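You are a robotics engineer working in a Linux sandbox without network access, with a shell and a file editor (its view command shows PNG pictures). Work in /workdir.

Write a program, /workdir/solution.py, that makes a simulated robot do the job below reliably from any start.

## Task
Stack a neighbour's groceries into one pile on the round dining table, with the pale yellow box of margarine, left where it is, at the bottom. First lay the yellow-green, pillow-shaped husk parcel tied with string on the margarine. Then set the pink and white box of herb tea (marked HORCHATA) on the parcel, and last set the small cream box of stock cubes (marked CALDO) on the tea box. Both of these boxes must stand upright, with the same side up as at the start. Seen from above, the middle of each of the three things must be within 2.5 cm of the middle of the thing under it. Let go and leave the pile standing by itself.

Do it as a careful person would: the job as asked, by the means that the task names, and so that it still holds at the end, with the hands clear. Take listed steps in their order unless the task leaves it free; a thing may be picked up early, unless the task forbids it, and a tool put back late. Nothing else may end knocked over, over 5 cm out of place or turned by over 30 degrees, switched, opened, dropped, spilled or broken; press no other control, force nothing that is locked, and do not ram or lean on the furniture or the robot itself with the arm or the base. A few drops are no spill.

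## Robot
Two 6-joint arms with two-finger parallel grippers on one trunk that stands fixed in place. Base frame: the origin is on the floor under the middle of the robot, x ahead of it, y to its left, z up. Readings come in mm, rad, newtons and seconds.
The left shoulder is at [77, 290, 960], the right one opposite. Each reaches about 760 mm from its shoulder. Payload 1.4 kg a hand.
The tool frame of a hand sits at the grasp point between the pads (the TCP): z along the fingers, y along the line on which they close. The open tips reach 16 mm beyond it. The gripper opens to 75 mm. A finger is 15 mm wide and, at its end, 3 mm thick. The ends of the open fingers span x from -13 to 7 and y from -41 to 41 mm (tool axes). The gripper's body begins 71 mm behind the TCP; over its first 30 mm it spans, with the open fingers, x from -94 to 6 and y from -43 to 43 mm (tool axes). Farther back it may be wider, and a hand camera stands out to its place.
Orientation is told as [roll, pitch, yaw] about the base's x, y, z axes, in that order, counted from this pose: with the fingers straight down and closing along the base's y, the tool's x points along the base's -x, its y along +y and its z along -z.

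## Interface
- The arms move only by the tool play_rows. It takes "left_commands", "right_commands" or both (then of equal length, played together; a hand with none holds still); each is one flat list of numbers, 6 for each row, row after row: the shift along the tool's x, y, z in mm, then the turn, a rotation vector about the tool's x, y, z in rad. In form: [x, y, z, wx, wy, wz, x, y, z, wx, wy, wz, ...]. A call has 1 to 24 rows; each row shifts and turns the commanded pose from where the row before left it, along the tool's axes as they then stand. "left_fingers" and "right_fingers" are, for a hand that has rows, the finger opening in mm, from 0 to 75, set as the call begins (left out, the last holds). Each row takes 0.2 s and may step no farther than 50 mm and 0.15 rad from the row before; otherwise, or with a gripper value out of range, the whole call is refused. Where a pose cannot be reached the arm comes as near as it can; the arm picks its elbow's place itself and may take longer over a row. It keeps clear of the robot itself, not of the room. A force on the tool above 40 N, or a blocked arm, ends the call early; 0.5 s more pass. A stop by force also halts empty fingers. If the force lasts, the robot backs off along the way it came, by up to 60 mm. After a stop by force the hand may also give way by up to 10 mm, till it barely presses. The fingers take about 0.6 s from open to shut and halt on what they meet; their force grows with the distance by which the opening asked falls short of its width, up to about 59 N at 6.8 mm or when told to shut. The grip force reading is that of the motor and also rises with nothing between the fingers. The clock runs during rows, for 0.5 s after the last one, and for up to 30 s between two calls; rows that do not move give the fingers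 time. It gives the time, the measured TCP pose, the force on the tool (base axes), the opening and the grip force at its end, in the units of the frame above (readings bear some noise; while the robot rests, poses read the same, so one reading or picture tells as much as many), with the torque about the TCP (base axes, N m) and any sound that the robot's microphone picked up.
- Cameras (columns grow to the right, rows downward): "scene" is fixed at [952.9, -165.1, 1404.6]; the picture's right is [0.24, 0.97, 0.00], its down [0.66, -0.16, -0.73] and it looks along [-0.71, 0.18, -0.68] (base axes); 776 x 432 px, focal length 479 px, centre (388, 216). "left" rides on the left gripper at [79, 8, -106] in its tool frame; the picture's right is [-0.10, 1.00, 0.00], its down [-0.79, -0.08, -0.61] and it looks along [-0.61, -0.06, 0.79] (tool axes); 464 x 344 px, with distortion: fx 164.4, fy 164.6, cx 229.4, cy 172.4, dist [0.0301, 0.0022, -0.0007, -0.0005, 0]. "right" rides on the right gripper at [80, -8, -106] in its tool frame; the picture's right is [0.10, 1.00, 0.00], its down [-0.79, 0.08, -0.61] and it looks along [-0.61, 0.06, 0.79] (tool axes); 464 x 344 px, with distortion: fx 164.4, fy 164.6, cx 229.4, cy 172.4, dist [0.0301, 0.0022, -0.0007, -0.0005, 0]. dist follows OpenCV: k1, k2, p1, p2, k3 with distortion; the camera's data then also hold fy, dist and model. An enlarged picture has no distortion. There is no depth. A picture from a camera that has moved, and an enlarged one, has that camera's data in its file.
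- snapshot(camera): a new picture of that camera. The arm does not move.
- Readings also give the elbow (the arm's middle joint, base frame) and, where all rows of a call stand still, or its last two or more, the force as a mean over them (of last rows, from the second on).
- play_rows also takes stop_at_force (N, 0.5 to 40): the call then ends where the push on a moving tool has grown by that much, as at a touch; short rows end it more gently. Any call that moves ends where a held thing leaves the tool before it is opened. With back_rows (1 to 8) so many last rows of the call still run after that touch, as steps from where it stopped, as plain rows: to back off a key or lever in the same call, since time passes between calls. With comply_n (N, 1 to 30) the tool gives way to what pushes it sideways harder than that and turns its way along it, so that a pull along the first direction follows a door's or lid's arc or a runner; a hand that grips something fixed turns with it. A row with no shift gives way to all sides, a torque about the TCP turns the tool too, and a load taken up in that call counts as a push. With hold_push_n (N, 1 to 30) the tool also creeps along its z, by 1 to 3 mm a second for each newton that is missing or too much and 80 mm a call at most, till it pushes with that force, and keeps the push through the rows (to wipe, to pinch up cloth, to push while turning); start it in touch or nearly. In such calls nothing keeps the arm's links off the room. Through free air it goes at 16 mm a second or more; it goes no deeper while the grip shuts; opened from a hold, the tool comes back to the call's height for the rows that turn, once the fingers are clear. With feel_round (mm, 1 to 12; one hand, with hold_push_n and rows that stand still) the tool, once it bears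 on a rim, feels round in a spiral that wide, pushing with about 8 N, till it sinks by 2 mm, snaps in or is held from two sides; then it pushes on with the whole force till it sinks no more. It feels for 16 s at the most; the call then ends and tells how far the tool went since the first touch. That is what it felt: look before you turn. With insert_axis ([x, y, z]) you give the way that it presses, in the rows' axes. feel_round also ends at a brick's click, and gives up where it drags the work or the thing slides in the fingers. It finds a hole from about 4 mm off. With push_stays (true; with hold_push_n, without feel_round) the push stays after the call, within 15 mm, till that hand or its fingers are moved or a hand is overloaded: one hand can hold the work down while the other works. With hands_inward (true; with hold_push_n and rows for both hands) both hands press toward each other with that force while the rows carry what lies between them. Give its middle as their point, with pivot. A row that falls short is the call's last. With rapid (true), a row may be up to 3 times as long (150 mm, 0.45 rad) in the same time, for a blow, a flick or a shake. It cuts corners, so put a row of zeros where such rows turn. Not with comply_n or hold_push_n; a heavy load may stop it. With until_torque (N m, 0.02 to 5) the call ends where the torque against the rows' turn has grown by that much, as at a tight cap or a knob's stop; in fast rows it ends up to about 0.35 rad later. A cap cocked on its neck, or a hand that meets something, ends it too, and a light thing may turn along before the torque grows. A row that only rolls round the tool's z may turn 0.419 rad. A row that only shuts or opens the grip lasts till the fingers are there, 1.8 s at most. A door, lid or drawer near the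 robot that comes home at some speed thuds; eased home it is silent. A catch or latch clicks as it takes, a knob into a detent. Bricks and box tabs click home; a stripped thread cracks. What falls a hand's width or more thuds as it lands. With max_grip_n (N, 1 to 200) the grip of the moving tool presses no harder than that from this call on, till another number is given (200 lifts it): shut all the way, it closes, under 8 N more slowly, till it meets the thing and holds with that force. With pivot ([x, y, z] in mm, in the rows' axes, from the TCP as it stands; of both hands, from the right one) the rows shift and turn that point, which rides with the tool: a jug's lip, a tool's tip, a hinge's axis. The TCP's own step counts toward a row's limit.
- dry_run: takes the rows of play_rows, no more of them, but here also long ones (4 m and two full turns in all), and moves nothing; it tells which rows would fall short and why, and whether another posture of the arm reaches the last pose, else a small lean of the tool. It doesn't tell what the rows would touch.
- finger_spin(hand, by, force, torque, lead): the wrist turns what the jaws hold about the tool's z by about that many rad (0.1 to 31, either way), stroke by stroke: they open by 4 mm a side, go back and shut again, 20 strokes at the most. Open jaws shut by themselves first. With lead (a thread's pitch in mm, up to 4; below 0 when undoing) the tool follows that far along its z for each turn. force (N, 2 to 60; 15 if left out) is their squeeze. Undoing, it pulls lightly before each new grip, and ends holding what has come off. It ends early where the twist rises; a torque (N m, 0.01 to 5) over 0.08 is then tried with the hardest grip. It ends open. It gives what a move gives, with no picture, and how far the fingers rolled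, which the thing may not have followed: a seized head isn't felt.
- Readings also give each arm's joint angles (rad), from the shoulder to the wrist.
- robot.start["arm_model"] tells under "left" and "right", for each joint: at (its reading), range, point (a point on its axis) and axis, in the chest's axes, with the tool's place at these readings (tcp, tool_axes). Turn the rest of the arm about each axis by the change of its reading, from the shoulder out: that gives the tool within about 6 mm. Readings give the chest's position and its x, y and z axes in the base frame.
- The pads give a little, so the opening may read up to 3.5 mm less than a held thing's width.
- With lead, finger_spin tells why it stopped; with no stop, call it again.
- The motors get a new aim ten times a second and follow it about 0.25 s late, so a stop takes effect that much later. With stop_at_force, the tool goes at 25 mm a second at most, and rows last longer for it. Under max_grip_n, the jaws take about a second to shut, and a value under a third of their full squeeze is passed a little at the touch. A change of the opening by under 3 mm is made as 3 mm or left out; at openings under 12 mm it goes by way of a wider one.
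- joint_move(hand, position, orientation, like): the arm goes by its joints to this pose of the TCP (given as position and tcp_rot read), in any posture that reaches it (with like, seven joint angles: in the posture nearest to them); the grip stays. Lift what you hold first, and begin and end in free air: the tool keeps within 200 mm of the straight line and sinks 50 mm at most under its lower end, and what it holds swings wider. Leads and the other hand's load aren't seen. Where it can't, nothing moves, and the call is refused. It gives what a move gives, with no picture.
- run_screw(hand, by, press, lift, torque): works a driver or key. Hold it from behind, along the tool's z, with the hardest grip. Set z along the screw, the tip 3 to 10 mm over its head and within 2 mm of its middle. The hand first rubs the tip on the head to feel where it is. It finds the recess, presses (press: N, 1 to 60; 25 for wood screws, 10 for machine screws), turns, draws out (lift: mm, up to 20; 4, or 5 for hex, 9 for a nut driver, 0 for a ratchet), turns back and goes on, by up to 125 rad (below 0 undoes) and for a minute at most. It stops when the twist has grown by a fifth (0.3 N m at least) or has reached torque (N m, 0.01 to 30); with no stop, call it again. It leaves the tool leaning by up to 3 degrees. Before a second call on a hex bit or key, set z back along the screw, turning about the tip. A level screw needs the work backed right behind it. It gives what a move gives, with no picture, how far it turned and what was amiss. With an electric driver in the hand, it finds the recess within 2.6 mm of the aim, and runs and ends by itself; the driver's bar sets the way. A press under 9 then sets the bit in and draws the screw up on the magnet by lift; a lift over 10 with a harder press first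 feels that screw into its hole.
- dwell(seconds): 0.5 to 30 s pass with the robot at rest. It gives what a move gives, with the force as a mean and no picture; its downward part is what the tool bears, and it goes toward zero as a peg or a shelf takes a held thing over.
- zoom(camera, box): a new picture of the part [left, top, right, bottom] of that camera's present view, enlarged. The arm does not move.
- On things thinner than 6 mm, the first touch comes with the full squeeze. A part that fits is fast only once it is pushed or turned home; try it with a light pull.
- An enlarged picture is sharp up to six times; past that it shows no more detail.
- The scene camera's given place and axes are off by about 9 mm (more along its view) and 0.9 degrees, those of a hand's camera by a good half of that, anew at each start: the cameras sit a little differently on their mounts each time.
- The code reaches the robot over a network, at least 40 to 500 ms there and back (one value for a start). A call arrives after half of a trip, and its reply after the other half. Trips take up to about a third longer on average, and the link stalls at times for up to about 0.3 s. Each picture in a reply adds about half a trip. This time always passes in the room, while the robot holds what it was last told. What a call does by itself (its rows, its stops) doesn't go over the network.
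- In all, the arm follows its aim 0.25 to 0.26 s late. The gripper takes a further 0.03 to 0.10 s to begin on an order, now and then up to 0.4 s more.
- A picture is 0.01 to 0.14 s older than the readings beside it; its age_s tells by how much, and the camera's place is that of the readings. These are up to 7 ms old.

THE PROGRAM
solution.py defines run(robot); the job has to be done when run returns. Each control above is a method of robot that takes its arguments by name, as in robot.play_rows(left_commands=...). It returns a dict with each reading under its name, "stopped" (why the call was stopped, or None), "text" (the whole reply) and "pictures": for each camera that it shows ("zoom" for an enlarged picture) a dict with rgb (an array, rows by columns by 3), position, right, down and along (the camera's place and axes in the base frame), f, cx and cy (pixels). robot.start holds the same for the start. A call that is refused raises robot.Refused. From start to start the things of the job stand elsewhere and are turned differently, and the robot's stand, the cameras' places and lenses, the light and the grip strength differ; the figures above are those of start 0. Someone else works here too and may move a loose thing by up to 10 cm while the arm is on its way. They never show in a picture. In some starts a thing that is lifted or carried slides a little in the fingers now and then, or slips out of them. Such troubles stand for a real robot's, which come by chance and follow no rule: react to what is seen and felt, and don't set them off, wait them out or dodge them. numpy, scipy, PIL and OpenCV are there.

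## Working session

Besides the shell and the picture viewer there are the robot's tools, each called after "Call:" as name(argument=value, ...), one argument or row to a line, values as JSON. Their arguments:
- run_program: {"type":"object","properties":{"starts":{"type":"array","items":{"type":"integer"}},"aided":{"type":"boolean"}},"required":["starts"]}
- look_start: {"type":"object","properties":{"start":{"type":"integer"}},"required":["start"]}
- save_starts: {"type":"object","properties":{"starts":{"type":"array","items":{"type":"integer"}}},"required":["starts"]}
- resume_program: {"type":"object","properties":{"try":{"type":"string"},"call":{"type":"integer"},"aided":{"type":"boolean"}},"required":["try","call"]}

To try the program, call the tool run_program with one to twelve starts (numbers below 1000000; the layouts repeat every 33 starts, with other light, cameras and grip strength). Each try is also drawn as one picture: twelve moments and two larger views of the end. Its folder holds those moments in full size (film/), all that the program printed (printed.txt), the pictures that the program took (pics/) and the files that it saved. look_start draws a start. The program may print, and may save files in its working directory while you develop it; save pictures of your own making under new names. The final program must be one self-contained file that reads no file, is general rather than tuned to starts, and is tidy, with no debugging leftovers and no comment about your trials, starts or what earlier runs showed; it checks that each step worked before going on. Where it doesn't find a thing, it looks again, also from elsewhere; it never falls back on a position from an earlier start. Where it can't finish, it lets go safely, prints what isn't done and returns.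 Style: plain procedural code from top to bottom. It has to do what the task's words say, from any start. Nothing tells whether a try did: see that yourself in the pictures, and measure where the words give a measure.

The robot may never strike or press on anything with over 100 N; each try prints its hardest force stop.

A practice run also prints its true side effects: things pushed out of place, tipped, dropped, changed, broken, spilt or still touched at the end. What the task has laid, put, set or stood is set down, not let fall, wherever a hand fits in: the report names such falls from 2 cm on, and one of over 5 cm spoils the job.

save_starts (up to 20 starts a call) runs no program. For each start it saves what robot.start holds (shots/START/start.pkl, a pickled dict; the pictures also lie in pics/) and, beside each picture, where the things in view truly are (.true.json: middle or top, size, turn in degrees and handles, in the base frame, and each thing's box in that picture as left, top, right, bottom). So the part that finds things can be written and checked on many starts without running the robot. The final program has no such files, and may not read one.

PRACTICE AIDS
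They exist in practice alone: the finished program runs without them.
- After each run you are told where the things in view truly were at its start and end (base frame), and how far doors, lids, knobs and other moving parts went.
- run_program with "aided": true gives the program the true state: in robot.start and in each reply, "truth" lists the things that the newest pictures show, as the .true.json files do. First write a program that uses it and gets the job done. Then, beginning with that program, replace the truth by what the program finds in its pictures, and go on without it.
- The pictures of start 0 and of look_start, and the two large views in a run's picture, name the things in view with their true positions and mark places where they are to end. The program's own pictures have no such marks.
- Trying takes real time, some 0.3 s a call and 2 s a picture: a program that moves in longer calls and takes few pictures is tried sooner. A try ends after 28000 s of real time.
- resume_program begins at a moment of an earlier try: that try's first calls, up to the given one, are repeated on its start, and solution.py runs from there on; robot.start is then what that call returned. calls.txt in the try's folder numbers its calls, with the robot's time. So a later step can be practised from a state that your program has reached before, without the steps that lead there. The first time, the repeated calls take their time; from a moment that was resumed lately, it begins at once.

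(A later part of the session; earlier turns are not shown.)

View /workdir/runs/012_start54/film.png

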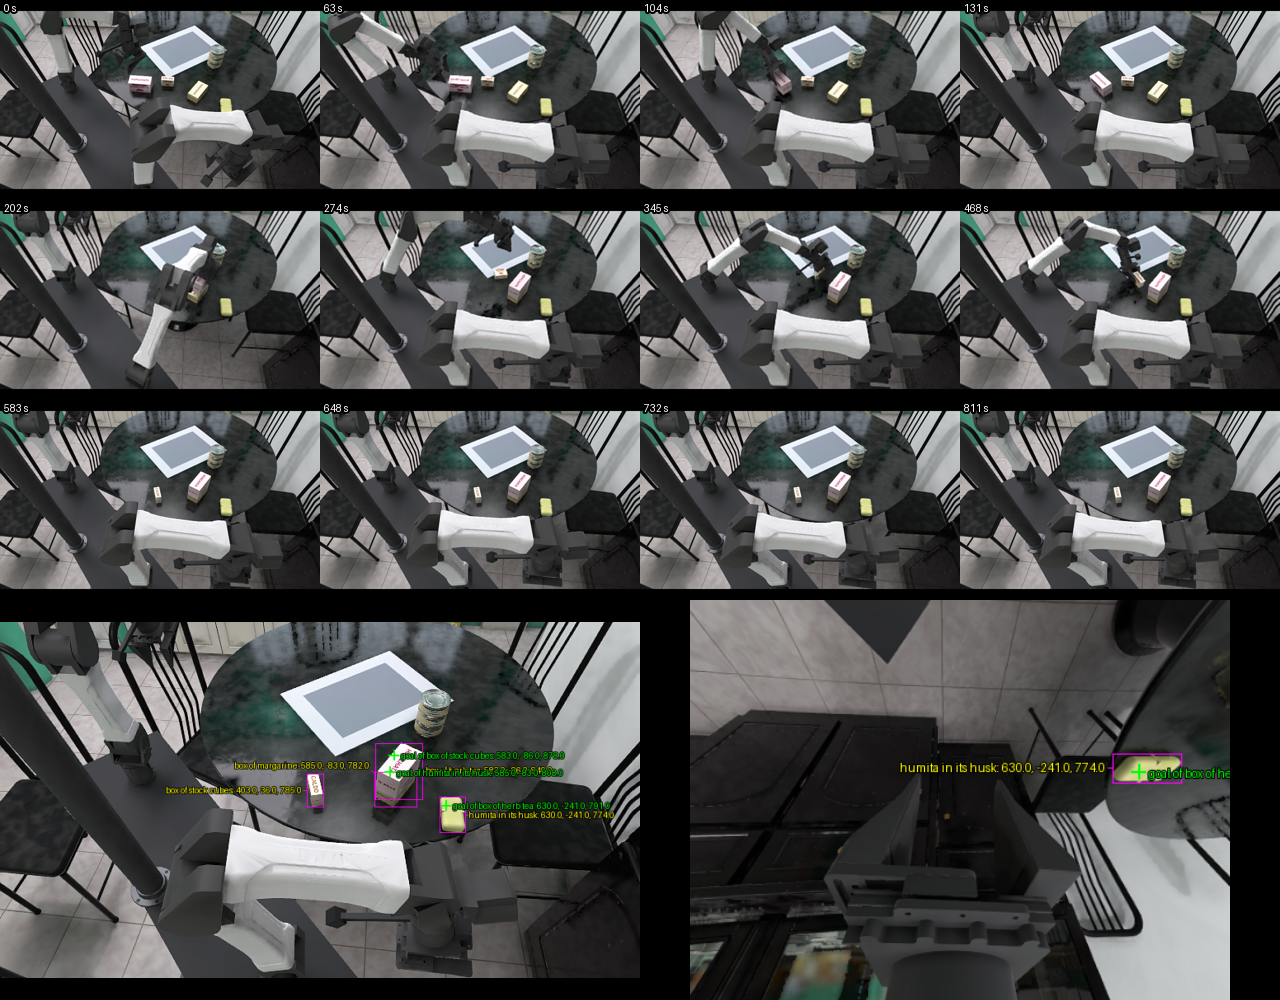

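```bash
cd /workdir/dev; cat sh.py; cat lib.py | head -70; ls ../runs/012_start54/pics | head; python sh.py 12 54:2,4,7,27
```

```text
import sys,glob,cv2,numpy as np
# sh.py run start:call[,call...] ...   -> dev/v.png
run=sys.argv[1];ims=[]
for a in sys.argv[2:]:
    s,cs=a.split(':')
    for c in cs.split(','):
        f=sorted(glob.glob(f'/workdir/runs/{int(run):03d}_start{s}/dev_{int(c):03d}_*.jpg'))[-1]
        im=cv2.resize(cv2.imread(f),(696,516),interpolation=cv2.INTER_AREA);cv2.putText(im,s,(5,25),0,.8,(0,255,255),2);ims.append(im)
n=3 if len(ims)>4 else 2
while len(ims)%n: ims.append(ims[0]*0)
cv2.imwrite('/workdir/dev/v.png',np.vstack([np.hstack(ims[i:i+n]) for i in range(0,len(ims),n)]))
import glob,pickle,json,os,sys,time
_g=globals()
for _f in sorted(glob.glob('/workdir/src/[a-y]_*.py')): exec(compile(open(_f).read(),_f,'exec'),_g)
np.set_printoptions(precision=1,suppress=True,linewidth=200)
NAMES={'humita in its husk':'parcel','box of margarine':'margarine','box of herb tea':'tea','box of stock cubes':'cubes'}
def truth(L): return {NAMES[t['name']]:frame(turn('z',t['yaw']+90*(NAMES[t['name']]=='parcel')),[*t['centre'][:2],sum(t['foot_top_z'])/2]) for t in L if t['name'] in NAMES}
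def load_start(s):
    return pickle.load(open(f'/workdir/shots/{s}/start.pkl','rb')),truth(json.load(open(f'/workdir/shots/{s}/pics/000_scene.true.json'))['things'])
STARTS=sorted(int(x) for x in os.listdir('/workdir/shots'))
DS=[0,2,3,4,9,12,14,22,23,25,27,28]
def load_log(s): return pickle.load(open(f'/workdir/runs/005_start{s}/log.pkl','rb'))
def pic(r): return list(r['pictures'].values())[0]
def canvas(view,k=2): return cv2.resize((255*(view['rgb'][:,:,::-1]/255)**.7).astype(np.uint8),None,fx=k,fy=k,interpolation=cv2.INTER_CUBIC)
def dots(im,view,P,col,k=2):
    for u in pixels(view,place(inv(view['pose']),P)):
        if abs(u).max()<3000: cv2.circle(im,tuple(int(v) for v in ((u+.5)*k-.5)*4),4,col,-1,cv2.LINE_AA,2)
def sheet(ims,n,f='/workdir/dev/v.png'):
    ims=list(ims)
    while len(ims)%n: ims.append(ims[0]*0)
    cv2.imwrite(f,np.vstack([np.hstack(ims[i:i+n]) for i in range(0,len(ims),n)]))
def yaw_of(T): return np.degrees(np.arctan2(T[1,0],T[0,0]))
000_left.json
000_left.png
000_right.json
000_right.png
000_scene.json
000_scene.png
001_scene.json
001_scene.png
002_zoom.json
002_zoom.png
```

View /workdir/dev/v.png

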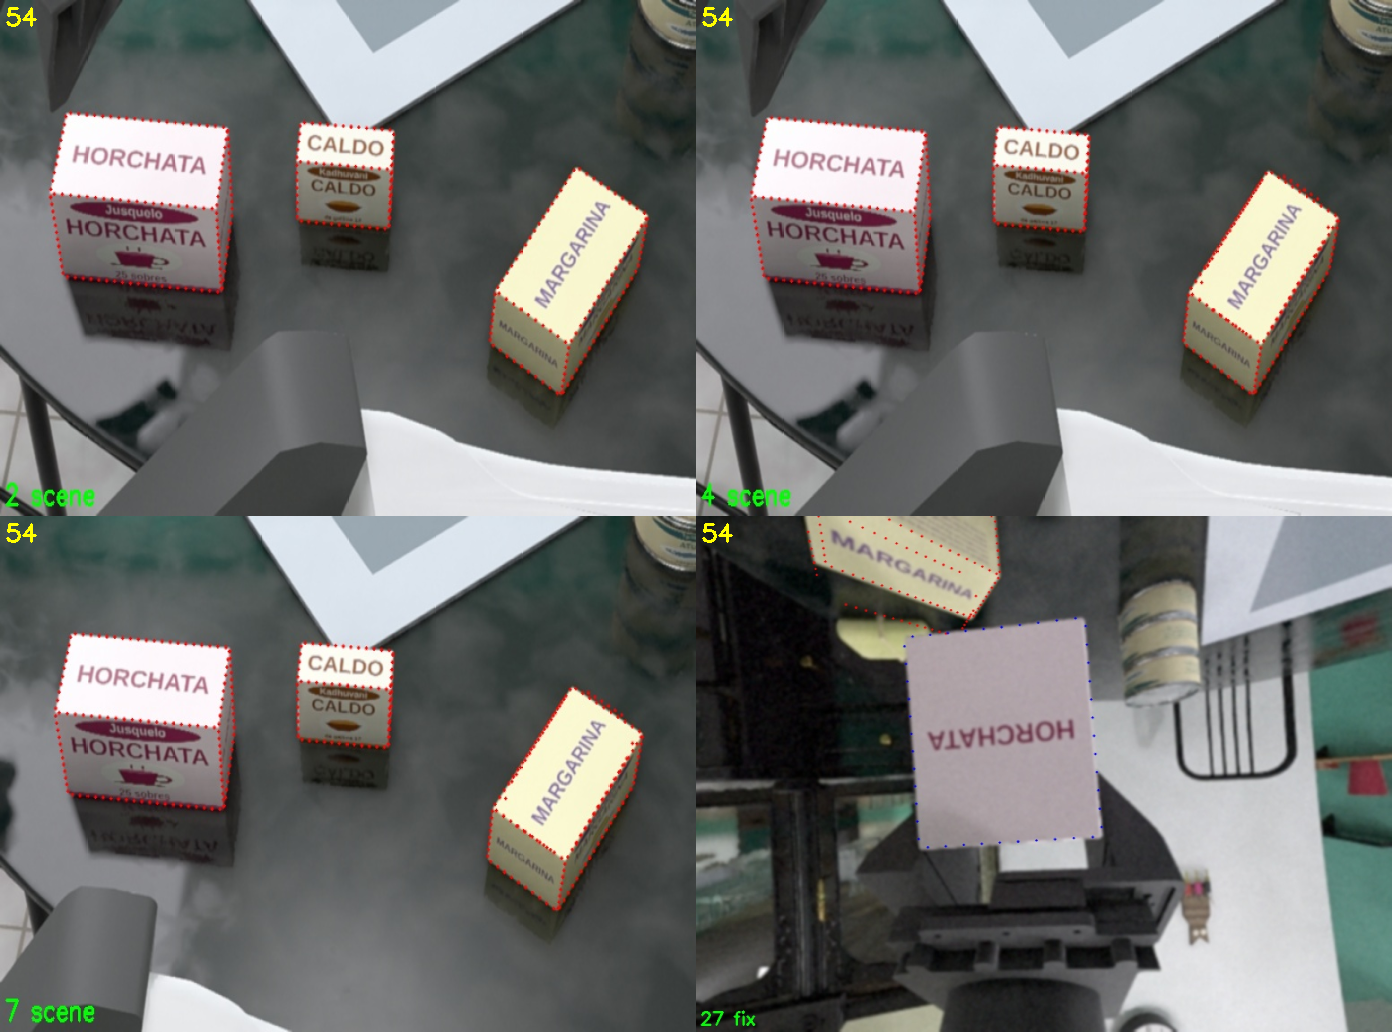

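```bash
cd /workdir; grep -v "follow\|route\|rows\|landing" runs/012_start54/dev.txt | cut -c1-230 | awk -F'[][]' '$2>60' | grep -v "truth" | head -90
```

```text
[61] FIX r 2 chg [-0.3 -0.7 -0.7] [ 0.1 -0.1 -0.1] shift [  6.1 -32.7  -8.1] [-4.5  0.  -3. ] c0.76 t0.86 0.4s
[68] LOAD tea chg [-0.1  0.1  0.9 -0.1  0.2  0.1] 0.77 at [381.  124.2 826.9] foot791.6 tilt1.4
[68] picked tea right to parcel cost0.1 tilt30 w60 [-4.7  0.   9.2] 75.0 yaw13
[68] === SET tea parcel
[71] LOAD tea chg [0.  0.1 0.9 0.1 0.6 0.1] 0.76 at [ 598.7 -206.4  914.2] foot878.5 tilt1.7
[71] FIX r 14 chg [-15.5   9.5  16.5] [ 1.   0.4 -0.8] shift [ -9.3 -23.2   8.3] [-3.6  0.5 -3.8] m0.75 c0.70 p0.82 2.0s
[73] LOAD tea chg [-0.1  0.  -0.3  0.  -0.2 -0. ] 0.82 at [ 578.1 -124.7  916.7] foot881.1 tilt2.0
[73] FIX r 4 chg [ 2.8 -5.7 -0.1] [-0.4 -0.1 -0.3] shift [ -6.6 -28.9   8.2] [-4.   0.4 -4. ] m0.76 c0.73 p0.63 0.6s
[77] LOAD tea chg [-0.1 -0.  -0.4 -0.1 -0.3  0. ] 0.84 at [ 576.6 -118.4  879.1] foot843.4 tilt2.2
[77] FIX r 2 chg [ 0.2 -0.8 -1.2] [-0.2 -0.1 -0. ] shift [ -6.4 -29.7   7. ] [-4.2  0.3 -4. ] m0.66 c0.72 p0.44 0.3s
[80] LOAD tea chg [ 0.   0.   0.2 -0.   0.2  0. ] 0.84 at [ 579.1 -118.   874.7] foot839.7 tilt2.3
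[80] FIX r 2 chg [-0.5  0.3 -0.5] [ 0.  0. -0.] shift [ -6.9 -29.4   6.5] [-4.2  0.4 -4. ] m0.65 c0.71 p0.45 0.3s
[87] FIX r 4 chg [2.2 2.  3.4] [-0.3 -0.1  0.5] shift [ -4.8 -27.4   9.8] [-4.5  0.2 -3.6] m-0.00 c0.76 p0.18 t0.47 0.6s
[87] things m[ 585.8 -109.9  782.5]13~1.5 c[511.4  49.7 785. ]135~1.5/3.54 p[ 578.7 -118.2  819. ]13~1.5 t[ 579.5 -117.3  868. ]14~6.0/3.68
[90] SCENE m[ 586.9 -110.5  782.5]14~1.5 c[510.5  49.9 785. ]135~1.5/4.39 p[ 578.7 -118.2  819. ]13~1.5 t[ 565.3 -127.6  868. ]17~1.5/4.05 0.5s
[91] spots [403.  14.] [463. 179.] [403. 224.] [343. 239.] [463. 239.] [388. 284.] [448. 299.] [373. 344.] [433. 359.] [493. 344.] 0.1s
[91] === PICK cubes left to tea cost5.0 tilt50 w30 [16.4 -0.  -0.7] 58.0 yaw137
[93] FIX l 14 chg [-5.5 -0.8 -0.6] [-0.5  0.2 -0.6] shift [ -0.1 -22.3   1.3] [-2.1  0.6 -0.4] m0.76 c0.91 t0.04 2.4s
[98] FIX l 4 chg [-0.2  0.   0.4] [-0.  -0.1 -0. ] shift [ -0.3 -22.2   1.7] [-2.1  0.5 -0.4] m0.75 c0.82 t-0.09 0.4s
[103] FIX l 2 chg [ 0.4  1.  -1.1] [0.  0.  0.1] shift [  0.1 -21.2   0.6] [-2.1  0.5 -0.3] c0.74 0.3s
[110] LOAD cubes chg [ 0.4  0.3  1.1 -0.1 -1.2  0.1] 0.72 at [508.7  49.7 813.5] foot788.4 tilt2.3
[110] picked cubes left to tea cost6.8 tilt50 w30 [26.9 -0.  -0.7] 58.0 yaw147
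[110] === SET cubes tea
[111] FORCED DROP at [577.2, 10.1, 1026.0]
[113] PRINT the cubes slipped out of the fingers
[118] SCENE m[ 587.2 -110.5  782.5]14~1.5 p[ 578.7 -118.2  819. ]13~1.5 t[ 565.6 -127.7  868. ]17~1.5/4.43 0.8s
[119] search cubes 0.55 [594.  31. 785.] 3.7s
[119] search cubes 0.62 [614.  53. 775.]Y+ 3.2s
[119] search cubes 0.26 [297. 468. 795.]X- 2.9s
[120] search cubes 0.44 [592.  30. 785.] 2.3s
[120] search cubes 0.63 [614.  54. 775.]Y+ 2.7s
[120] search cubes 0.24 [830.   8. 795.]X- 2.3s
[121] SCENE m[ 587.3 -110.5  782.5]14~1.5 p[ 578.7 -118.2  819. ]13~1.5 t[ 565.7 -127.6  868. ]17~1.5/4.78 c[613.7  54.3 775. ]149Y+~1.5/0.52 0.9s
[122] spots [388.  29.] [448.  -1.] [448.  59.] [463. 119.] [463. 179.] [418. 224.] [358. 239.] [478. 239.] [403. 284.] [343. 299.] 0.2s
[122] === PICK cubes left to [388.  29. 795.]X+ cost0.4 tilt-50 w50 [5.4 3.3 0. ] 75.0 yaw0
[124] FIX l 14 chg [-4.1 15.6  6.5] [-1.3 -0.5 -5.2] shift [-3.9 -5.6  7.1] [-3.4  0.1 -5.5] m0.49 p0.02 t0.48 c0.53 3.0s
[129] FIX l 4 chg [-2.1 -3.8 -5.1] [ 0.9  0.2 -0.1] shift [-6.1 -9.4  2. ] [-2.5  0.3 -5.7] m0.48 t0.51 c0.44 0.6s
[135] FIX l 2 chg [-0.2 -0.5 -1.4] [ 0.3 -0.  -0. ] shift [-6.3 -9.9  0.6] [-2.2  0.3 -5.7] m0.51 c0.30 0.3s
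[144] LOAD cubes chg [10.1  0.5  7.3 -0.1 13.3  0.5] 0.57 at [610.5  56.9 796.2] foot773.3 tilt13.7
[144] picked cubes left to [388.  29. 795.]X+ cost0.4 tilt-50 w50 [5.4 3.3 0. ] 75.0 yaw0
[144] === SET cubes [388.  29. 795.]X+
[147] LOAD cubes chg [ 0.5  0.3 -1.7  0.1 -0.7  0.2] 0.60 at [394.8  28.7 831.8] foot794.9 tilt4.7
[147] FIX l 4 chg [8.7 5.4 4.9] [-0.5 -1.2  2.8] shift [ 2.4 -4.5  5.6] [-2.6 -1.  -2.9] m0.59 p0.29 0.9s
[150] LOAD cubes chg [ 0.7 -0.1 -1.5  0.   0.4 -0. ] 0.64 at [387.9  29.3 816.2] foot781.0 tilt2.5
[150] FIX l 2 chg [1.6 0.7 0.6] [-0.1 -0.2  0.3] shift [ 4.  -3.7  6.2] [-2.6 -1.2 -2.6] m0.62 0.4s
[153] LOAD cubes chg [ 0.5 -0.1 -1.  -0.1  0.3  0.1] 0.70 at [388.9  27.4 801.4] foot766.1 tilt2.5
[153] FIX l 2 chg [ 0.1 -0.2  0.3] [-0. -0.  0.] shift [ 4.1 -3.9  6.5] [-2.7 -1.2 -2.6] m0.69 0.3s
[159] FIX l 4 chg [ 1.9 -2.1 -1.1] [-0.1  0.4  0.7] shift [ 6.1 -6.   5.4] [-2.8 -0.8 -1.8] m0.71 p0.37 t-0.10 c0.23 0.9s
[160] FIX l 4 chg [ 1.6 -1.9 -0.7] [-0.1  0.5  0.7] shift [ 5.8 -5.8  5.8] [-2.8 -0.8 -1.8] m0.67 p0.36 t-0.05 c0.18 0.8s
[160] things m[ 585.1 -111.2  782.5]14~1.5 p[ 578.7 -118.2  819. ]13~1.5 t[ 565.7 -127.6  868. ]17~1.5/4.78 c[390.5  26.4 795. ]0X+~6.0/0.95
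[162] SCENE m[ 586.4 -110.9  782.5]14~1.5 p[ 578.7 -118.2  819. ]13~1.5 t[ 564.9 -127.9  868. ]17~1.5/5.15 c[403.6  21.7 795. ]0X+~1.5/1.42 0.6s
[163] spots [523.  -1.] [463. 164.] [403. 224.] [343. 239.] [463. 224.] [388. 284.] [448. 284.] [373. 344.] [433. 344.] [493. 329.] 0.2s
[163] === PICK cubes left to [523.  -1. 785.] cost0.8 tilt-45 w30 [9.8 0.  5.7] 58.0 yaw80
[165] FIX l 14 chg [-13.5  -8.2 -11.3] [-3.9 -2.1 -3.1] shift [ -9.4 -12.1  -4.8] [-6.6 -3.3 -5.7] m-0.11 t0.47 c0.75 1.8s
[170] FIX l 4 chg [ 0.8 -2.8  4. ] [-0.2 -0.3 -0.2] shift [ -8.5 -14.9  -0.8] [-6.8 -3.6 -5.9] m-0.02 t0.52 c0.66 0.4s
[176] FIX l 2 chg [-0.3 -2.9  2.8] [-0.1 -0.  -0.1] shift [ -8.8 -17.8   2. ] [-6.9 -3.6 -5.9] t0.37 c0.38 0.4s
[183] LOAD cubes chg [ 3.6  0.4 -0.3 -0.1  0.7  0.3] 0.75 at [399.7  25.  822.2] foot786.4 tilt3.3
[183] picked cubes left to [523.  -1. 785.] cost0.8 tilt-45 w30 [9.8 0.  5.7] 58.0 yaw80
[183] === SET cubes [523.  -1. 785.]
[187] LOAD cubes chg [ 0.2 -0.4 -0.3 -0.  -0.   0.1] 0.90 at [521.4  -0.4 819.4] foot794.3 tilt2.8
[187] FIX l 4 chg [-3.1 -1.2  0. ] [ 0.5 -0.3 -0.4] shift [-11.9 -19.    2. ] [-6.4 -3.9 -6.4] m0.16 p0.48 t0.33 0.6s
[188] LOAD cubes chg [ 0.  -0.1 -0.1 -0.  -0.1  0.2] 0.91 at [521.5  -0.3 819.4] foot794.2 tilt2.8
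[188] FIX l 4 chg [-2.9 -0.9  0. ] [ 0.5 -0.4 -0.5] shift [-11.7 -18.8   2. ] [-6.4 -4.  -6.5] m0.13 p0.50 t0.36 0.8s
[190] LOAD cubes chg [ 0.1 -0.1 -0.3  0.  -0.4  0.1] 0.91 at [521.9  -1.2 803.2] foot778.1 tilt2.7
[190] FIX l 2 chg [-1.7 -0.9 -0.5] [ 0.2 -0.1 -0.3] shift [-10.5 -18.7   1.5] [-6.7 -3.8 -6.3] m0.17 p0.49 t0.36 0.4s
[193] LOAD cubes chg [ 0.1 -0.1 -0.3 -0.  -0.4  0.1] 0.93 at [521.9  -0.7 785.9] foot760.7 tilt2.6
[193] FIX l 2 chg [ 0.4 -0.2  0.5] [-0.1 -0.   0. ] shift [-10.1 -18.9   2. ] [-6.8 -3.8 -6.2] m0.20 p0.46 0.3s
[199] FIX l 4 chg [ 5.8  0.5 -1.6] [ 0.1 -0.4  1.3] shift [ -4.3 -18.4   0.5] [-6.7 -4.3 -5. ] m0.02 p0.41 c0.77 0.7s
[199] things m[ 586.4 -110.9  782.5]14~1.5 p[ 578.7 -118.2  819. ]13~1.5 t[ 565.  -127.8  868. ]17~1.5/5.15 c[523.3   0.6 785. ]79~2.5/1.83
[201] SCENE m[ 586.2 -110.8  782.5]14~1.5 p[ 578.7 -118.2  819. ]13~1.5 t[ 564.7 -127.9  868. ]17~1.5/5.52 c[539.2  -0.9 785. ]85~1.5/2.47 0.9s
[202] spots [403.  14.] [448.  74.] [463. 134.] [448. 194.] [373. 239.] [433. 254.] [493. 239.] [373. 299.] [478. 299.] [418. 344.] 0.2s
[202] === PICK cubes left to [403.  14. 785.] cost6.1 tilt50 w30 [16.4 -0.   7.3] 58.0 yaw-150
[206] FIX l 14 chg [ 6.9 -3.1 -0.6] [5.1 5.1 4.9] shift [  2.6 -21.5  -0.1] [-1.6  0.8  0. ] m0.84 p0.05 t0.04 c0.81 2.2s
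[211] FIX l 4 chg [ 0.2  0.3 -0. ] [-0.   0.1  0.1] shift [  2.8 -21.3  -0.2] [-1.6  0.9  0.1] m0.78 p0.04 t-0.13 c0.79 0.4s
[217] FIX l 2 chg [0.  1.  0.2] [ 0.1  0.2 -0. ] shift [  2.8 -20.3   0. ] [-1.5  1.1  0.1] m0.74 t0.00 c0.90 0.3s
[225] LOAD cubes chg [ 1.8 -0.1 -0.7 -0.1 -0.3  0.1] 0.88 at [539.3  -1.1 817.8] foot792.6 tilt2.2
[225] picked cubes left to [403.  14. 785.] cost0.8 tilt45 w30 [ 5.7 -0.  -0.2] 58.0 yaw60
[225] === SET cubes [403.  14. 785.]
[227] LOAD cubes chg [-0.1 -0.  -0.  -0.  -0.1  0.1] 0.83 at [408.4  13.9 820.6] foot794.9 tilt2.5
[227] FIX l 4 chg [ 1.3  1.6 -2. ] [0.1 0.1 0.3] shift [  4.  -18.7  -2. ] [-1.4  1.1  0.5] m0.92 t-0.02 0.5s
[230] LOAD cubes chg [ 0.1  0.  -0.1  0.  -0.1  0.1] 0.85 at [402.4  11.6 804.1] foot779.0 tilt2.3
[230] FIX l 2 chg [-0.4  0.1  0.2] [-0.  -0.2 -0.1] shift [  3.7 -18.6  -1.8] [-1.4  1.   0.4] m0.92 t0.03 0.2s
[233] LOAD cubes chg [ 0.1 -0.1 -0.1 -0.   0.   0. ] 0.88 at [402.6  11.6 789.5] foot764.5 tilt2.5
[233] FIX l 2 chg [-0.6  0.7 -0.3] [-0.2 -0.   0. ] shift [  3.1 -17.9  -2.1] [-1.6  0.9  0.4] m0.91 t0.11 0.3s
[240] FIX l 4 chg [ 0.9 -0.9  0.6] [-0.1 -0.2  0. ] shift [  4.  -18.8  -1.5] [-1.7  0.7  0.4] m0.93 t0.02 c0.75 0.3s
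[240] things m[ 584.8 -111.7  782.5]14~1.5 p[ 578.7 -118.2  819. ]13~1.5 t[ 564.7 -127.9  868. ]17~1.5/5.52 c[404.4  14.2 785. ]60~2.5/2.69
[244] SCENE m[ 585.8 -111.1  782.5]14~1.5 p[ 578.7 -118.2  819. ]13~1.5 t[ 564.4 -128.1  868. ]17~1.5/5.88 c[404.5   9.2 785. ]61~1.5/3.07 0.4s
[245] spots [523.  -1.] [463. 149.] [433. 209.] [373. 239.] [493. 239.] [433. 269.] [373. 299.] [493. 299.] [433. 329.] [373. 359.] 0.1s
[245] === PICK cubes right to tea cost0.2 tilt30 w30 [-4.7  0.   1.2] 58.0 yaw17
[247] FIX r 14 chg [  6.9 -18.7   3.2] [2.  2.9 1.8] shift [  2.1 -46.2  13.1] [-2.6  3.  -1.7] m0.03 p0.85 t0.66 c0.53 2.1s
```

```bash
cd /workdir; grep -v "follow\|route\|rows\|landing" runs/012_start57/dev.txt | cut -c1-230 | awk -F'[][]' '$2>125 && $2<175' | head -70
```

```text
[127]    truth p[485.0, -17.0]z805.0y-109.0t0 m[485.0, -18.0]z760.0y161.0t0 t[487.0, -10.0]z833.0y80.0t0 c[381.0, 45.0]z760.0y-60.0t0
[127] FIX l 14 chg [  4.5   5.2 -11.9] [-0.4 -2.7 -2. ] shift [ 12.7  31.3 -19.2] [-0.9  0.6 -3.8] m0.45 p0.49 t0.77 c0.41 2.5s
[128]    truth p[485.0, -17.0]z805.0y-109.0t0 m[485.0, -18.0]z760.0y161.0t0 t[487.0, -10.0]z833.0y80.0t0 c[381.0, 45.0]z760.0y-60.0t0
[128] FIX l 14 chg [  4.3   5.1 -11.4] [-0.2 -2.6 -1.9] shift [ 12.5  31.2 -18.7] [-0.7  0.7 -3.8] m0.48 p0.45 t0.77 c0.41 2.4s
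[128] PRINT the cubes is no longer where it was
[133]    truth p[485.0, -17.0]z805.0y-109.0t0 m[485.0, -18.0]z760.0y161.0t0 t[487.0, -10.0]z833.0y80.0t0 c[381.0, 45.0]z760.0y-60.0t0
[133] SCENE m[489.5  -0.8 782.5]161~1.5 p[492.8  -2.  819. ]-19~1.5 t[491.4   6.9 868. ]-100~1.5/5.51 c[396.7  62.2 795. ]0X-~1.5/0.00 0.9s
[134]    truth p[485.0, -17.0]z805.0y-109.0t0 m[485.0, -18.0]z760.0y161.0t0 t[487.0, -10.0]z833.0y80.0t0 c[381.0, 45.0]z760.0y-60.0t0
[134] spots [ 447. -109.] [282. 161.] [357. 191.] [ 507. -139.] [297. 221.] [ 567. -124.] [402. 236.] [612. -79.] [ 552. -184.] [342. 266.] 0.2s
[134] === PICK cubes left to [402. 236. 785.] cost0.8 tilt-45 w30 [-9.8 -0.   5.7] 58.0 yaw40
[137]    truth p[485.0, -17.0]z805.0y-109.0t0 m[485.0, -18.0]z760.0y161.0t0 t[487.0, -10.0]z833.0y80.0t0 c[381.0, 45.0]z760.0y-60.0t0
[137] FIX l 14 chg [  3.8   5.1 -12. ] [-0.5 -3.  -1.8] shift [ 11.9  31.2 -19.4] [-1.   0.3 -3.7] m0.42 p0.42 t0.81 c0.41 2.0s
[138]    truth p[485.0, -17.0]z805.0y-109.0t0 m[485.0, -18.0]z760.0y161.0t0 t[487.0, -10.0]z833.0y80.0t0 c[381.0, 45.0]z760.0y-60.0t0
[138] FIX l 14 chg [  4.2   5.5 -11.9] [-0.4 -2.8 -1.9] shift [ 12.4  31.7 -19.3] [-0.9  0.5 -3.8] m0.38 p0.43 t0.79 c0.43 2.0s
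[138] PRINT the cubes is no longer where it was
[143]    truth p[485.0, -17.0]z805.0y-109.0t0 m[485.0, -18.0]z760.0y161.0t0 t[487.0, -10.0]z833.0y80.0t0 c[381.0, 45.0]z760.0y-60.0t0
[143] SCENE m[489.4  -0.8 782.5]161~1.5 p[492.9  -1.9 819. ]-19~1.5 t[491.4   6.9 868. ]-100~1.5/6.20 c[396.6  62.2 795. ]0X-~1.5/0.00 1.2s
[144]    truth p[485.0, -17.0]z805.0y-109.0t0 m[485.0, -18.0]z760.0y161.0t0 t[487.0, -10.0]z833.0y80.0t0 c[381.0, 45.0]z760.0y-60.0t0
[144] spots [ 447. -109.] [282. 161.] [357. 191.] [ 507. -139.] [297. 221.] [ 567. -124.] [402. 236.] [612. -79.] [ 552. -184.] [342. 266.] 0.1s
[144] === PICK cubes left to [402. 236. 785.] cost0.8 tilt-45 w30 [-9.8 -0.   5.7] 58.0 yaw40
[146]    truth p[485.0, -17.0]z805.0y-109.0t0 m[485.0, -18.0]z760.0y161.0t0 t[487.0, -10.0]z833.0y80.0t0 c[381.0, 45.0]z760.0y-60.0t0
[146] FIX l 14 chg [  5.6   4.3 -12.5] [-0.8 -2.5 -2. ] shift [ 13.7  30.4 -19.9] [-1.3  0.8 -3.9] m0.40 p0.42 t0.82 c0.47 2.5s
[147]    truth p[485.0, -17.0]z805.0y-109.0t0 m[485.0, -18.0]z760.0y161.0t0 t[487.0, -10.0]z833.0y80.0t0 c[381.0, 45.0]z760.0y-60.0t0
[147] FIX l 14 chg [  4.8   5.6 -11.7] [-0.5 -2.3 -2.1] shift [ 13.   31.7 -19. ] [-1.  1. -4.] m0.39 p0.43 t0.80 c0.49 2.9s
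[147] PRINT the cubes is no longer where it was
[152]    truth p[485.0, -17.0]z805.0y-109.0t0 m[485.0, -18.0]z760.0y161.0t0 t[487.0, -10.0]z833.0y80.0t0 c[381.0, 45.0]z760.0y-60.0t0
[152] SCENE m[489.4  -0.8 782.5]161~1.5 p[492.9  -1.9 819. ]-19~1.5 t[491.4   6.9 868. ]-100~1.5/6.89 c[396.6  62.2 795. ]0X-~1.5/0.00 1.5s
[153]    truth p[485.0, -17.0]z805.0y-109.0t0 m[485.0, -18.0]z760.0y161.0t0 t[487.0, -10.0]z833.0y80.0t0 c[381.0, 45.0]z760.0y-60.0t0
[153] spots [ 447. -109.] [282. 161.] [357. 191.] [ 507. -139.] [297. 221.] [ 567. -124.] [402. 236.] [612. -79.] [ 552. -184.] [342. 266.] 0.2s
[153] === PICK cubes left to [402. 236. 785.] cost0.8 tilt-45 w30 [-9.8 -0.   5.7] 58.0 yaw40
[155]    truth p[485.0, -17.0]z805.0y-109.0t0 m[485.0, -18.0]z760.0y161.0t0 t[487.0, -10.0]z833.0y80.0t0 c[381.0, 45.0]z760.0y-60.0t0
[155] FIX l 14 chg [  4.4   5.1 -12.3] [-0.5 -2.8 -2. ] shift [ 12.6  31.2 -19.6] [-1.   0.5 -3.9] m0.41 p0.47 t0.79 c0.46 1.6s
[156]    truth p[485.0, -17.0]z805.0y-109.0t0 m[485.0, -18.0]z760.0y161.0t0 t[487.0, -10.0]z833.0y80.0t0 c[381.0, 45.0]z760.0y-60.0t0
[156] FIX l 14 chg [  4.3   5.  -12.5] [-0.5 -2.8 -2. ] shift [ 12.5  31.1 -19.8] [-1.1  0.5 -3.8] m0.40 p0.44 t0.80 c0.44 1.6s
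[156] PRINT the cubes is no longer where it was
[161]    truth p[485.0, -17.0]z805.0y-109.0t0 m[485.0, -18.0]z760.0y161.0t0 t[487.0, -10.0]z833.0y80.0t0 c[381.0, 45.0]z760.0y-60.0t0
[161] SCENE m[489.4  -0.7 782.5]161~1.5 p[492.8  -1.9 819. ]-19~1.5 t[491.4   6.9 868. ]-100~1.5/7.60 c[396.6  62.3 795. ]0X-~1.5/0.00 1.2s
[162]    truth p[485.0, -17.0]z805.0y-109.0t0 m[485.0, -18.0]z760.0y161.0t0 t[487.0, -10.0]z833.0y80.0t0 c[381.0, 45.0]z760.0y-60.0t0
[162] spots [ 447. -109.] [282. 161.] [357. 191.] [ 507. -139.] [297. 221.] [ 567. -124.] [402. 236.] [612. -79.] [ 552. -184.] [342. 266.] 0.1s
[162] === PICK cubes left to [402. 236. 785.] cost0.8 tilt-45 w30 [-9.8 -0.   5.7] 58.0 yaw40
[164]    truth p[485.0, -17.0]z805.0y-109.0t0 m[485.0, -18.0]z760.0y161.0t0 t[487.0, -10.0]z833.0y80.0t0 c[381.0, 45.0]z760.0y-60.0t0
[164] FIX l 14 chg [  6.    3.8 -11.6] [-0.5 -2.2 -2. ] shift [ 14.2  29.9 -18.9] [-1.   1.1 -3.9] m0.44 p0.55 t0.83 c0.43 1.7s
[165]    truth p[485.0, -17.0]z805.0y-109.0t0 m[485.0, -18.0]z760.0y161.0t0 t[487.0, -10.0]z833.0y80.0t0 c[381.0, 45.0]z760.0y-60.0t0
[165] FIX l 14 chg [  6.3   3.7 -10.3] [-0.3 -1.9 -2. ] shift [ 14.5  29.8 -17.7] [-0.8  1.5 -3.8] m0.43 p0.58 t0.82 c0.39 1.9s
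[165] PRINT the cubes is no longer where it was
[170]    truth p[485.0, -17.0]z805.0y-109.0t0 m[485.0, -18.0]z760.0y161.0t0 t[487.0, -10.0]z833.0y80.0t0 c[381.0, 45.0]z760.0y-60.0t0
[170] SCENE m[489.4  -0.7 782.5]161~1.5 p[492.8  -1.9 819. ]-19~1.5 t[491.4   6.9 868. ]-100~1.5/8.29 c[396.5  62.3 795. ]0X-~1.5/0.00 0.8s
[171]    truth p[485.0, -17.0]z805.0y-109.0t0 m[485.0, -18.0]z760.0y161.0t0 t[487.0, -10.0]z833.0y80.0t0 c[381.0, 45.0]z760.0y-60.0t0
[171] spots [ 447. -109.] [282. 161.] [357. 191.] [ 507. -139.] [297. 221.] [ 567. -124.] [402. 236.] [612. -79.] [ 552. -184.] [342. 266.] 0.1s
[171] === PICK cubes left to [402. 236. 785.] cost0.8 tilt-45 w30 [-9.8 -0.   5.7] 58.0 yaw40
[173]    truth p[485.0, -17.0]z805.0y-109.0t0 m[485.0, -18.0]z760.0y161.0t0 t[487.0, -10.0]z833.0y80.0t0 c[381.0, 45.0]z760.0y-60.0t0
[173] FIX l 14 chg [  5.5   5.  -12.7] [-0.7 -2.5 -2.1] shift [ 13.6  31.1 -20. ] [-1.2  0.8 -4. ] m0.36 p0.43 t0.81 c0.52 1.5s
```

```bash
cd /workdir; grep -v "follow\|route\|rows\|landing" runs/012_start57/dev.txt | cut -c1-230 | awk -F'[][]' '$2>105 && $2<127' | head -40; cd dev; python sh.py 12 57:133,137 54:90,121,124,135
```

```text
[106]    truth p[485.0, -17.0]z805.0y-109.0t0 m[485.0, -18.0]z760.0y161.0t0 t[487.0, -10.0]z833.0y80.0t0 c[368.0, 163.0]z760.0y-41.0t0
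[106] FIX l 2 chg [-0.   1.1 -0.7] [ 0.1  0.1 -0. ] shift [ 8.2 26.1 -7.3] [-0.6  3.3 -1.8] m0.63 c0.68 t0.74 0.3s
[112]    truth p[485.0, -17.0]z805.0y-109.0t0 m[485.0, -18.0]z760.0y161.0t0 t[487.0, -10.0]z833.0y80.0t0 c[365.0, 163.0]z782.0y-43.0t1
[112] LOAD cubes chg [ 1.4 -0.   6.9 -0.  -1.6 -0. ] 0.77 at [373.  181.8 808.1] foot782.3 tilt0.0
[112] picked cubes left to tea cost0.4 tilt35 w30 [ 5.1 -0.   0.8] 58.0 yaw100
[112] === SET cubes tea
[113] FORCED DROP at [389.4, -9.2, 985.2]
[115] PRINT the cubes slipped out of the fingers
[120]    truth p[485.0, -17.0]z805.0y-109.0t0 m[485.0, -18.0]z760.0y161.0t0 t[487.0, -10.0]z833.0y80.0t0 c[381.0, 45.0]z760.0y-60.0t0
[120] SCENE m[489.4  -0.9 782.5]161~1.5 p[493.4  -1.7 819. ]-19~1.5 t[491.4   6.9 868. ]-100~1.5/4.12 0.7s
[121]    truth p[485.0, -17.0]z805.0y-109.0t0 m[485.0, -18.0]z760.0y161.0t0 t[487.0, -10.0]z833.0y80.0t0 c[381.0, 45.0]z760.0y-60.0t0
[121] search cubes 0.32 [530. -30. 858.] 2.7s
[121] search cubes 0.27 [759.  53. 775.]Y+ 2.6s
[121] search cubes 0.20 [750.  27. 795.]X- 2.9s
[122]    truth p[485.0, -17.0]z805.0y-109.0t0 m[485.0, -18.0]z760.0y161.0t0 t[487.0, -10.0]z833.0y80.0t0 c[381.0, 45.0]z760.0y-60.0t0
[122] search cubes 0.32 [531. -27. 858.] 3.2s
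[122] search cubes 0.00 None 2.7s
[122] search cubes 0.66 [397.  62. 795.]X- 2.4s
[123]    truth p[485.0, -17.0]z805.0y-109.0t0 m[485.0, -18.0]z760.0y161.0t0 t[487.0, -10.0]z833.0y80.0t0 c[381.0, 45.0]z760.0y-60.0t0
[123] SCENE m[489.5  -0.8 782.5]161~1.5 p[493.1  -1.7 819. ]-19~1.5 t[491.5   6.8 868. ]-100~1.5/4.82 c[396.7  62.2 795. ]0X-~1.5/0.00 0.7s
[124]    truth p[485.0, -17.0]z805.0y-109.0t0 m[485.0, -18.0]z760.0y161.0t0 t[487.0, -10.0]z833.0y80.0t0 c[381.0, 45.0]z760.0y-60.0t0
[124] spots [ 447. -109.] [282. 161.] [357. 191.] [ 507. -139.] [297. 221.] [ 567. -124.] [402. 236.] [612. -79.] [ 552. -184.] [342. 266.] 0.1s
[124] === PICK cubes left to [402. 236. 785.] cost0.8 tilt-45 w30 [-9.8 -0.   5.7] 58.0 yaw40
```

View /workdir/dev/v.png

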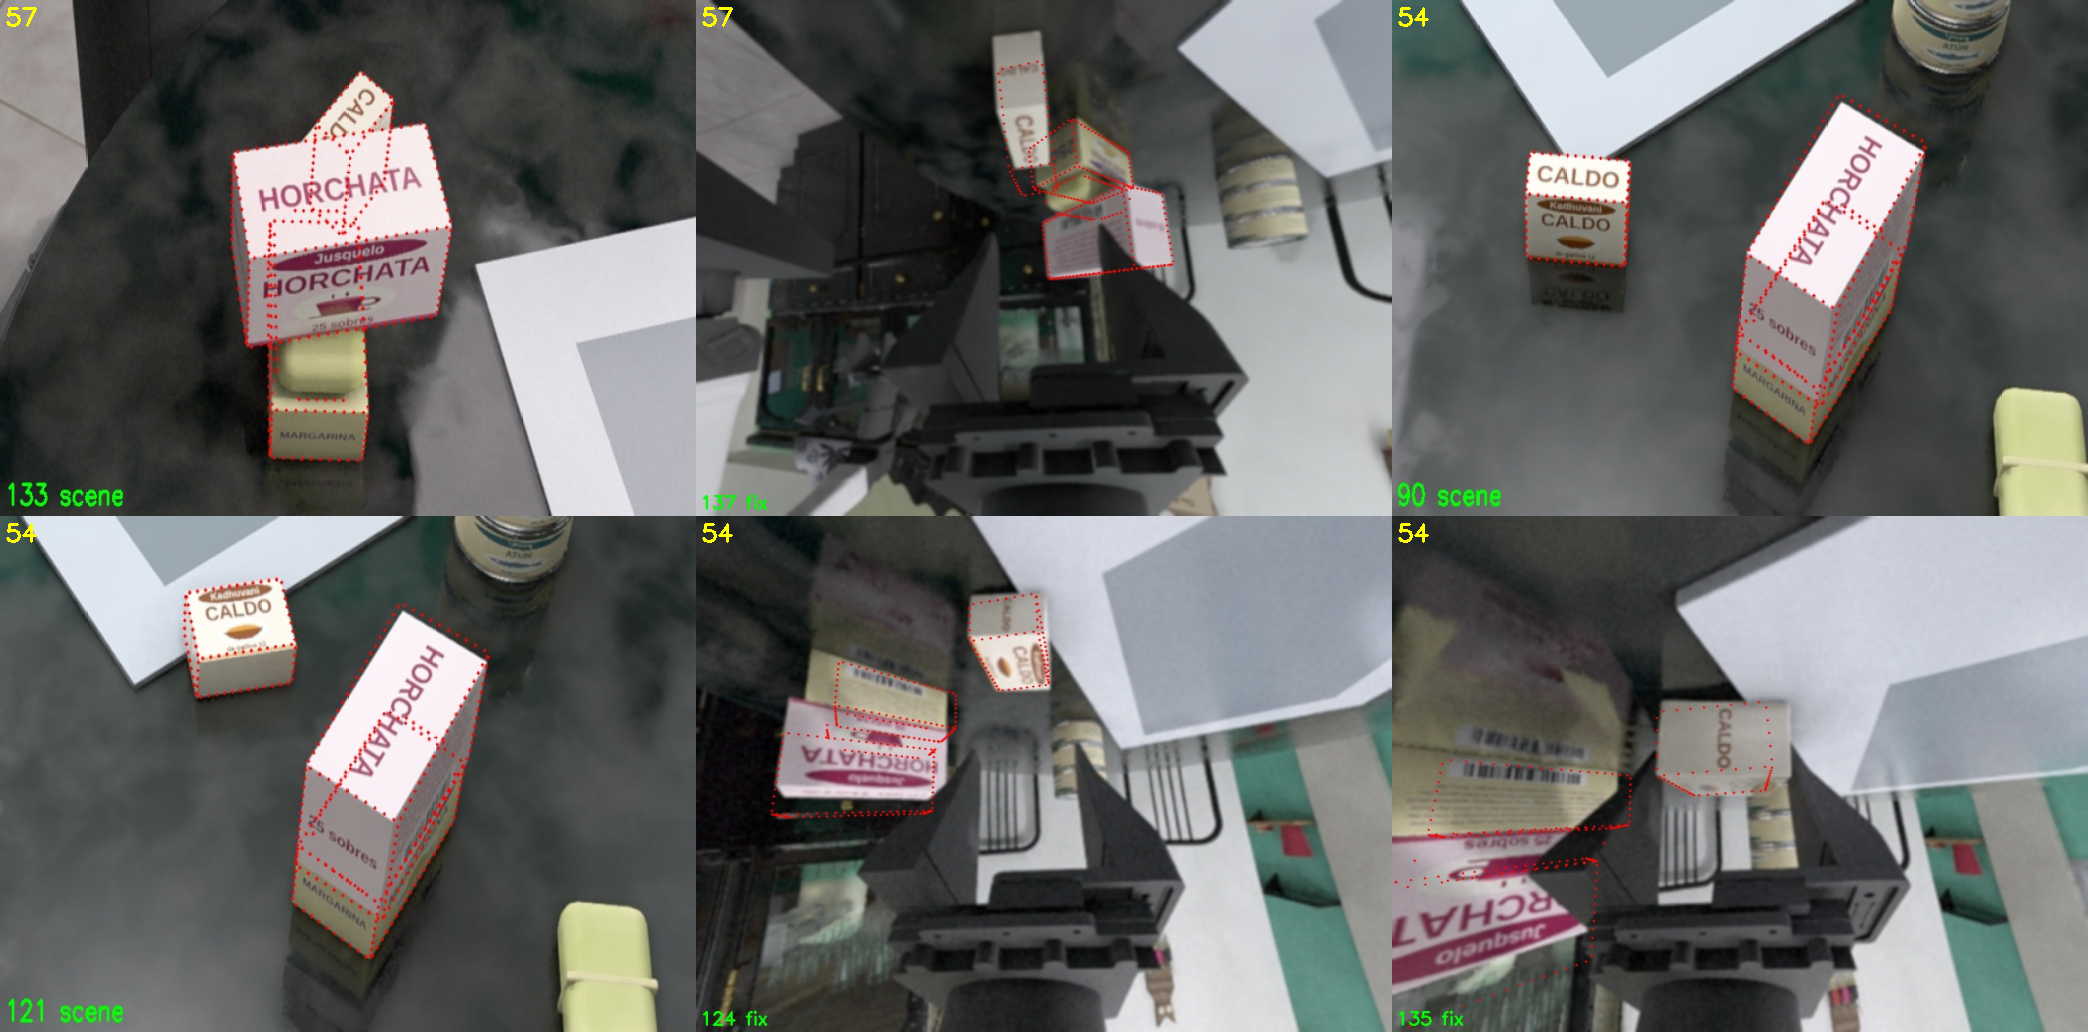

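```bash
cd /workdir; grep -v "follow\|route\|rows\|landing\|spots" runs/012_start55/dev.txt | cut -c1-200 | grep -v "truth\|FIX\|LOAD" | head -90
```

```text
[1] search parcel 0.93 [ 490. -213.  774.] 3.0s
[1] search margarine 0.85 [383.  70. 782.] 3.6s
[1] search tea 0.78 [272. 264. 795.] 4.6s
[1] search tea 0.62 [266. 276. 790.]Y+ 4.6s
[1] search tea 0.42 [290. 244. 820.]X- 4.5s
[1] search cubes 0.79 [507.  27. 785.] 3.3s
[2] SCENE p[ 487.5 -209.2  774. ]45~1.5 m[383.8  70.1 782.5]61~1.5 t[275.7 256.7 795. ]135~1.5/0.56 c[504.9  26.7 785. ]135~1.5/0.55 0.9s
[5] SCENE p[ 487.5 -209.2  774. ]45~1.5 m[383.9  70.1 782.5]61~1.5 t[275.7 256.5 795. ]135~1.5/0.97 c[504.9  26.6 785. ]135~1.5/0.92 0.7s
[6] === PICK cubes left to [418. -72. 785.] cost0.2 tilt25 w30 [ 4.3 -0.   1.6] 58.0 yaw70
[15] PRINT the cubes is no longer where it was
[20] SCENE p[ 487.5 -209.5  774. ]45~1.5 m[384.   69.7 782.5]61~1.5 t[275.9 256.  795. ]135~1.5/1.39 0.8s
[21] search cubes 0.71 [448. -23. 785.] 3.0s
[21] search cubes 0.38 [384.  29. 820.]Y+ 3.1s
[21] search cubes 0.57 [458. -42. 795.]X- 2.9s
[22] SCENE p[ 487.5 -209.5  774. ]45~1.5 m[384.   69.7 782.5]61~1.5 t[276.  255.8 795. ]135~1.5/1.80 c[447.2 -23.  785. ]132~1.5/0.63 0.4s
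[23] === PICK cubes right to [568. -57. 785.] cost0.2 tilt25 w30 [ 4.3 -0.   1.6] 58.0 yaw-160
[42] picked cubes right to [568. -57. 785.] cost0.2 tilt25 w30 [ 4.3 -0.   1.6] 58.0 yaw170
[42] === SET cubes [568. -57. 785.]
[62] things p[ 487.4 -209.5  774. ]45~1.5 m[384.5  69.2 782.5]61~1.5 t[276.  255.8 795. ]135~1.5/1.80 c[568.8 -54.2 785. ]-160~2.5/0.99
[64] SCENE p[ 487.6 -209.7  774. ]45~1.5 m[384.2  69.5 782.5]61~1.5 t[276.1 255.6 795. ]135~1.5/2.20 c[567.2 -54.6 785. ]-160~1.5/1.67 0.3s
[65] === PICK parcel right to margarine cost0.0 tilt25 w55 [-4.3  0.   6.6] 75.0 yaw61
[83] picked parcel right to margarine cost0.0 tilt25 w55 [-4.3  0.   6.6] 75.0 yaw61
[83] === SET parcel margarine
[84] FORCED DROP at [316.6, 63.0, 901.0]
[86]    extra {'heard': 'thud'}
[86] PRINT the parcel slipped out of the fingers
[92] SCENE m[384.1  69.  782.5]61~1.5 t[276.2 254.9 795. ]135~1.5/2.61 c[567.2 -55.1 785. ]-160~1.5/2.42 0.7s
[93] search parcel 0.43 [387.  57. 819.] 3.5s
[94] search parcel 0.45 [388.  57. 819.] 3.0s
[95] search parcel 0.42 [387.  57. 819.] 3.5s
[97] SCENE m[384.1  68.9 782.5]61~1.5 t[276.2 254.8 795. ]135~1.5/3.03 c[567.1 -55.2 785. ]-160~1.5/3.13 0.3s
[98] search parcel 0.53 [387.  57. 819.] 3.0s
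[99] search parcel 0.52 [388.  57. 819.] 2.5s
[100] search parcel 0.53 [387.  57. 819.] 2.8s
[102] search parcel 0.41 [538. 144. 774.] 1.9s
[105] SCENE m[384.1  68.9 782.5]61~1.5 t[276.3 254.6 795. ]135~1.5/3.44 c[567.1 -55.3 785. ]-160~1.5/3.84 0.5s
[106] search parcel 0.45 [387.  57. 819.] 3.3s
[107] search parcel 0.46 [388.  57. 819.] 3.2s
[108] search parcel 0.45 [387.  57. 819.] 4.3s
[110] search parcel 0.63 [375.  54. 819.] 1.3s
[112] === PICK tea left to parcel cost0.2 tilt15 w60 [ 3.5 -0.  10.3] 75.0 yaw60
[128] picked tea left to parcel cost0.2 tilt15 w60 [ 3.5 -0.  10.3] 75.0 yaw60
[128] === SET tea parcel
[133] PRINT the parcel is no longer where it was
[134] === SET tea [276. 255. 795.]
[148] things m[384.3  68.1 782.5]61~1.5 c[567.2 -55.4 785. ]-160~1.5/3.84 p[371.3  56.6 819. ]61~1.5 t[276.9 255.2 795. ]70~2.5/3.92
[151] SCENE m[383.9  68.7 782.5]61~1.5 c[567.  -55.7 785. ]-160~1.5/4.55 p[386.1  57.4 819. ]61~1.5 t[276.5 257.3 795. ]70~1.5/4.53 1.2s
[152] === PICK tea left to parcel cost0.1 tilt25 w60 [-4.3  0.   9.6] 75.0 yaw-119
[167] picked tea left to parcel cost0.1 tilt25 w60 [-4.3  0.   9.6] 75.0 yaw-119
[167] === SET tea parcel
[173] PRINT the parcel is no longer where it was
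[174] === SET tea [276. 257. 795.]
[189] things m[384.5  67.8 782.5]61~1.5 c[567.  -55.7 785. ]-160~1.5/4.55 p[386.2  57.4 819. ]61~1.5 t[271.9 261.8 795. ]60~2.5/4.95
[191] SCENE m[384.1  68.4 782.5]61~1.5 c[567.1 -55.9 785. ]-160~1.5/5.27 p[386.2  57.2 819. ]61~1.5 t[272.2 263.7 795. ]60~1.5/5.58 0.5s
[192] === PICK tea left to parcel cost0.1 tilt25 w60 [-4.3  0.   9.6] 75.0 yaw-119
[207] picked tea left to parcel cost0.1 tilt25 w60 [-4.3  0.   9.6] 75.0 yaw-119
[207] === SET tea parcel
[213] PRINT the parcel is no longer where it was
[214] === SET tea [272. 264. 795.]
[229] things m[384.1  68.7 782.5]61~1.5 c[567.1 -55.9 785. ]-160~1.5/5.27 p[386.4  57.2 819. ]61~1.5 t[268.1 265.4 795. ]59~2.5/5.99
[231] SCENE m[384.1  68.1 782.5]61~1.5 c[567.2 -56.2 785. ]-160~1.5/6.01 p[386.3  56.8 819. ]61~1.5 t[267.6 270.6 795. ]60~1.5/6.64 0.7s
[232] === PICK tea left to parcel cost0.1 tilt25 w60 [-4.3  0.   9.6] 75.0 yaw-119
[248] picked tea left to parcel cost0.1 tilt25 w60 [-4.3  0.   9.6] 75.0 yaw-119
[248] === SET tea parcel
[267] things m[384.1  68.2 782.5]61~1.5 c[568.  -55.7 785. ]-159~1.5/6.01 p[385.3  55.8 819. ]61~1.5 t[386.2  58.6 868. ]-119~6.0/7.07
[271] SCENE m[384.2  68.3 782.5]61~1.5 c[567.4 -55.9 785. ]-160~1.5/6.70 p[385.3  55.8 819. ]61~1.5 t[390.  46. 868.]-119~1.5/7.34 0.7s
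[272] === PICK cubes right to tea cost0.2 tilt25 w30 [ 4.3 -0.   1.6] 58.0 yaw-119
[292] picked cubes right to tea cost0.2 tilt25 w30 [ 4.3 -0.   1.6] 58.0 yaw-119
[292] === SET cubes tea
[308] things m[384.2  68.3 782.5]61~1.5 p[385.5  55.7 819. ]61~1.5 t[390.4  46.4 868. ]-119~1.5/7.34 c[391.9  47.1 928. ]-119~2.5/7.07
[312] SCENE m[384.2  68.5 782.5]61~1.5 p[385.5  55.7 819. ]61~1.5 t[390.2  46.1 868. ]-118~1.5/7.30 c[389.9  45.1 928. ]-118~1.5/7.12 0.9s
[312] PRINT The pile stands.
```

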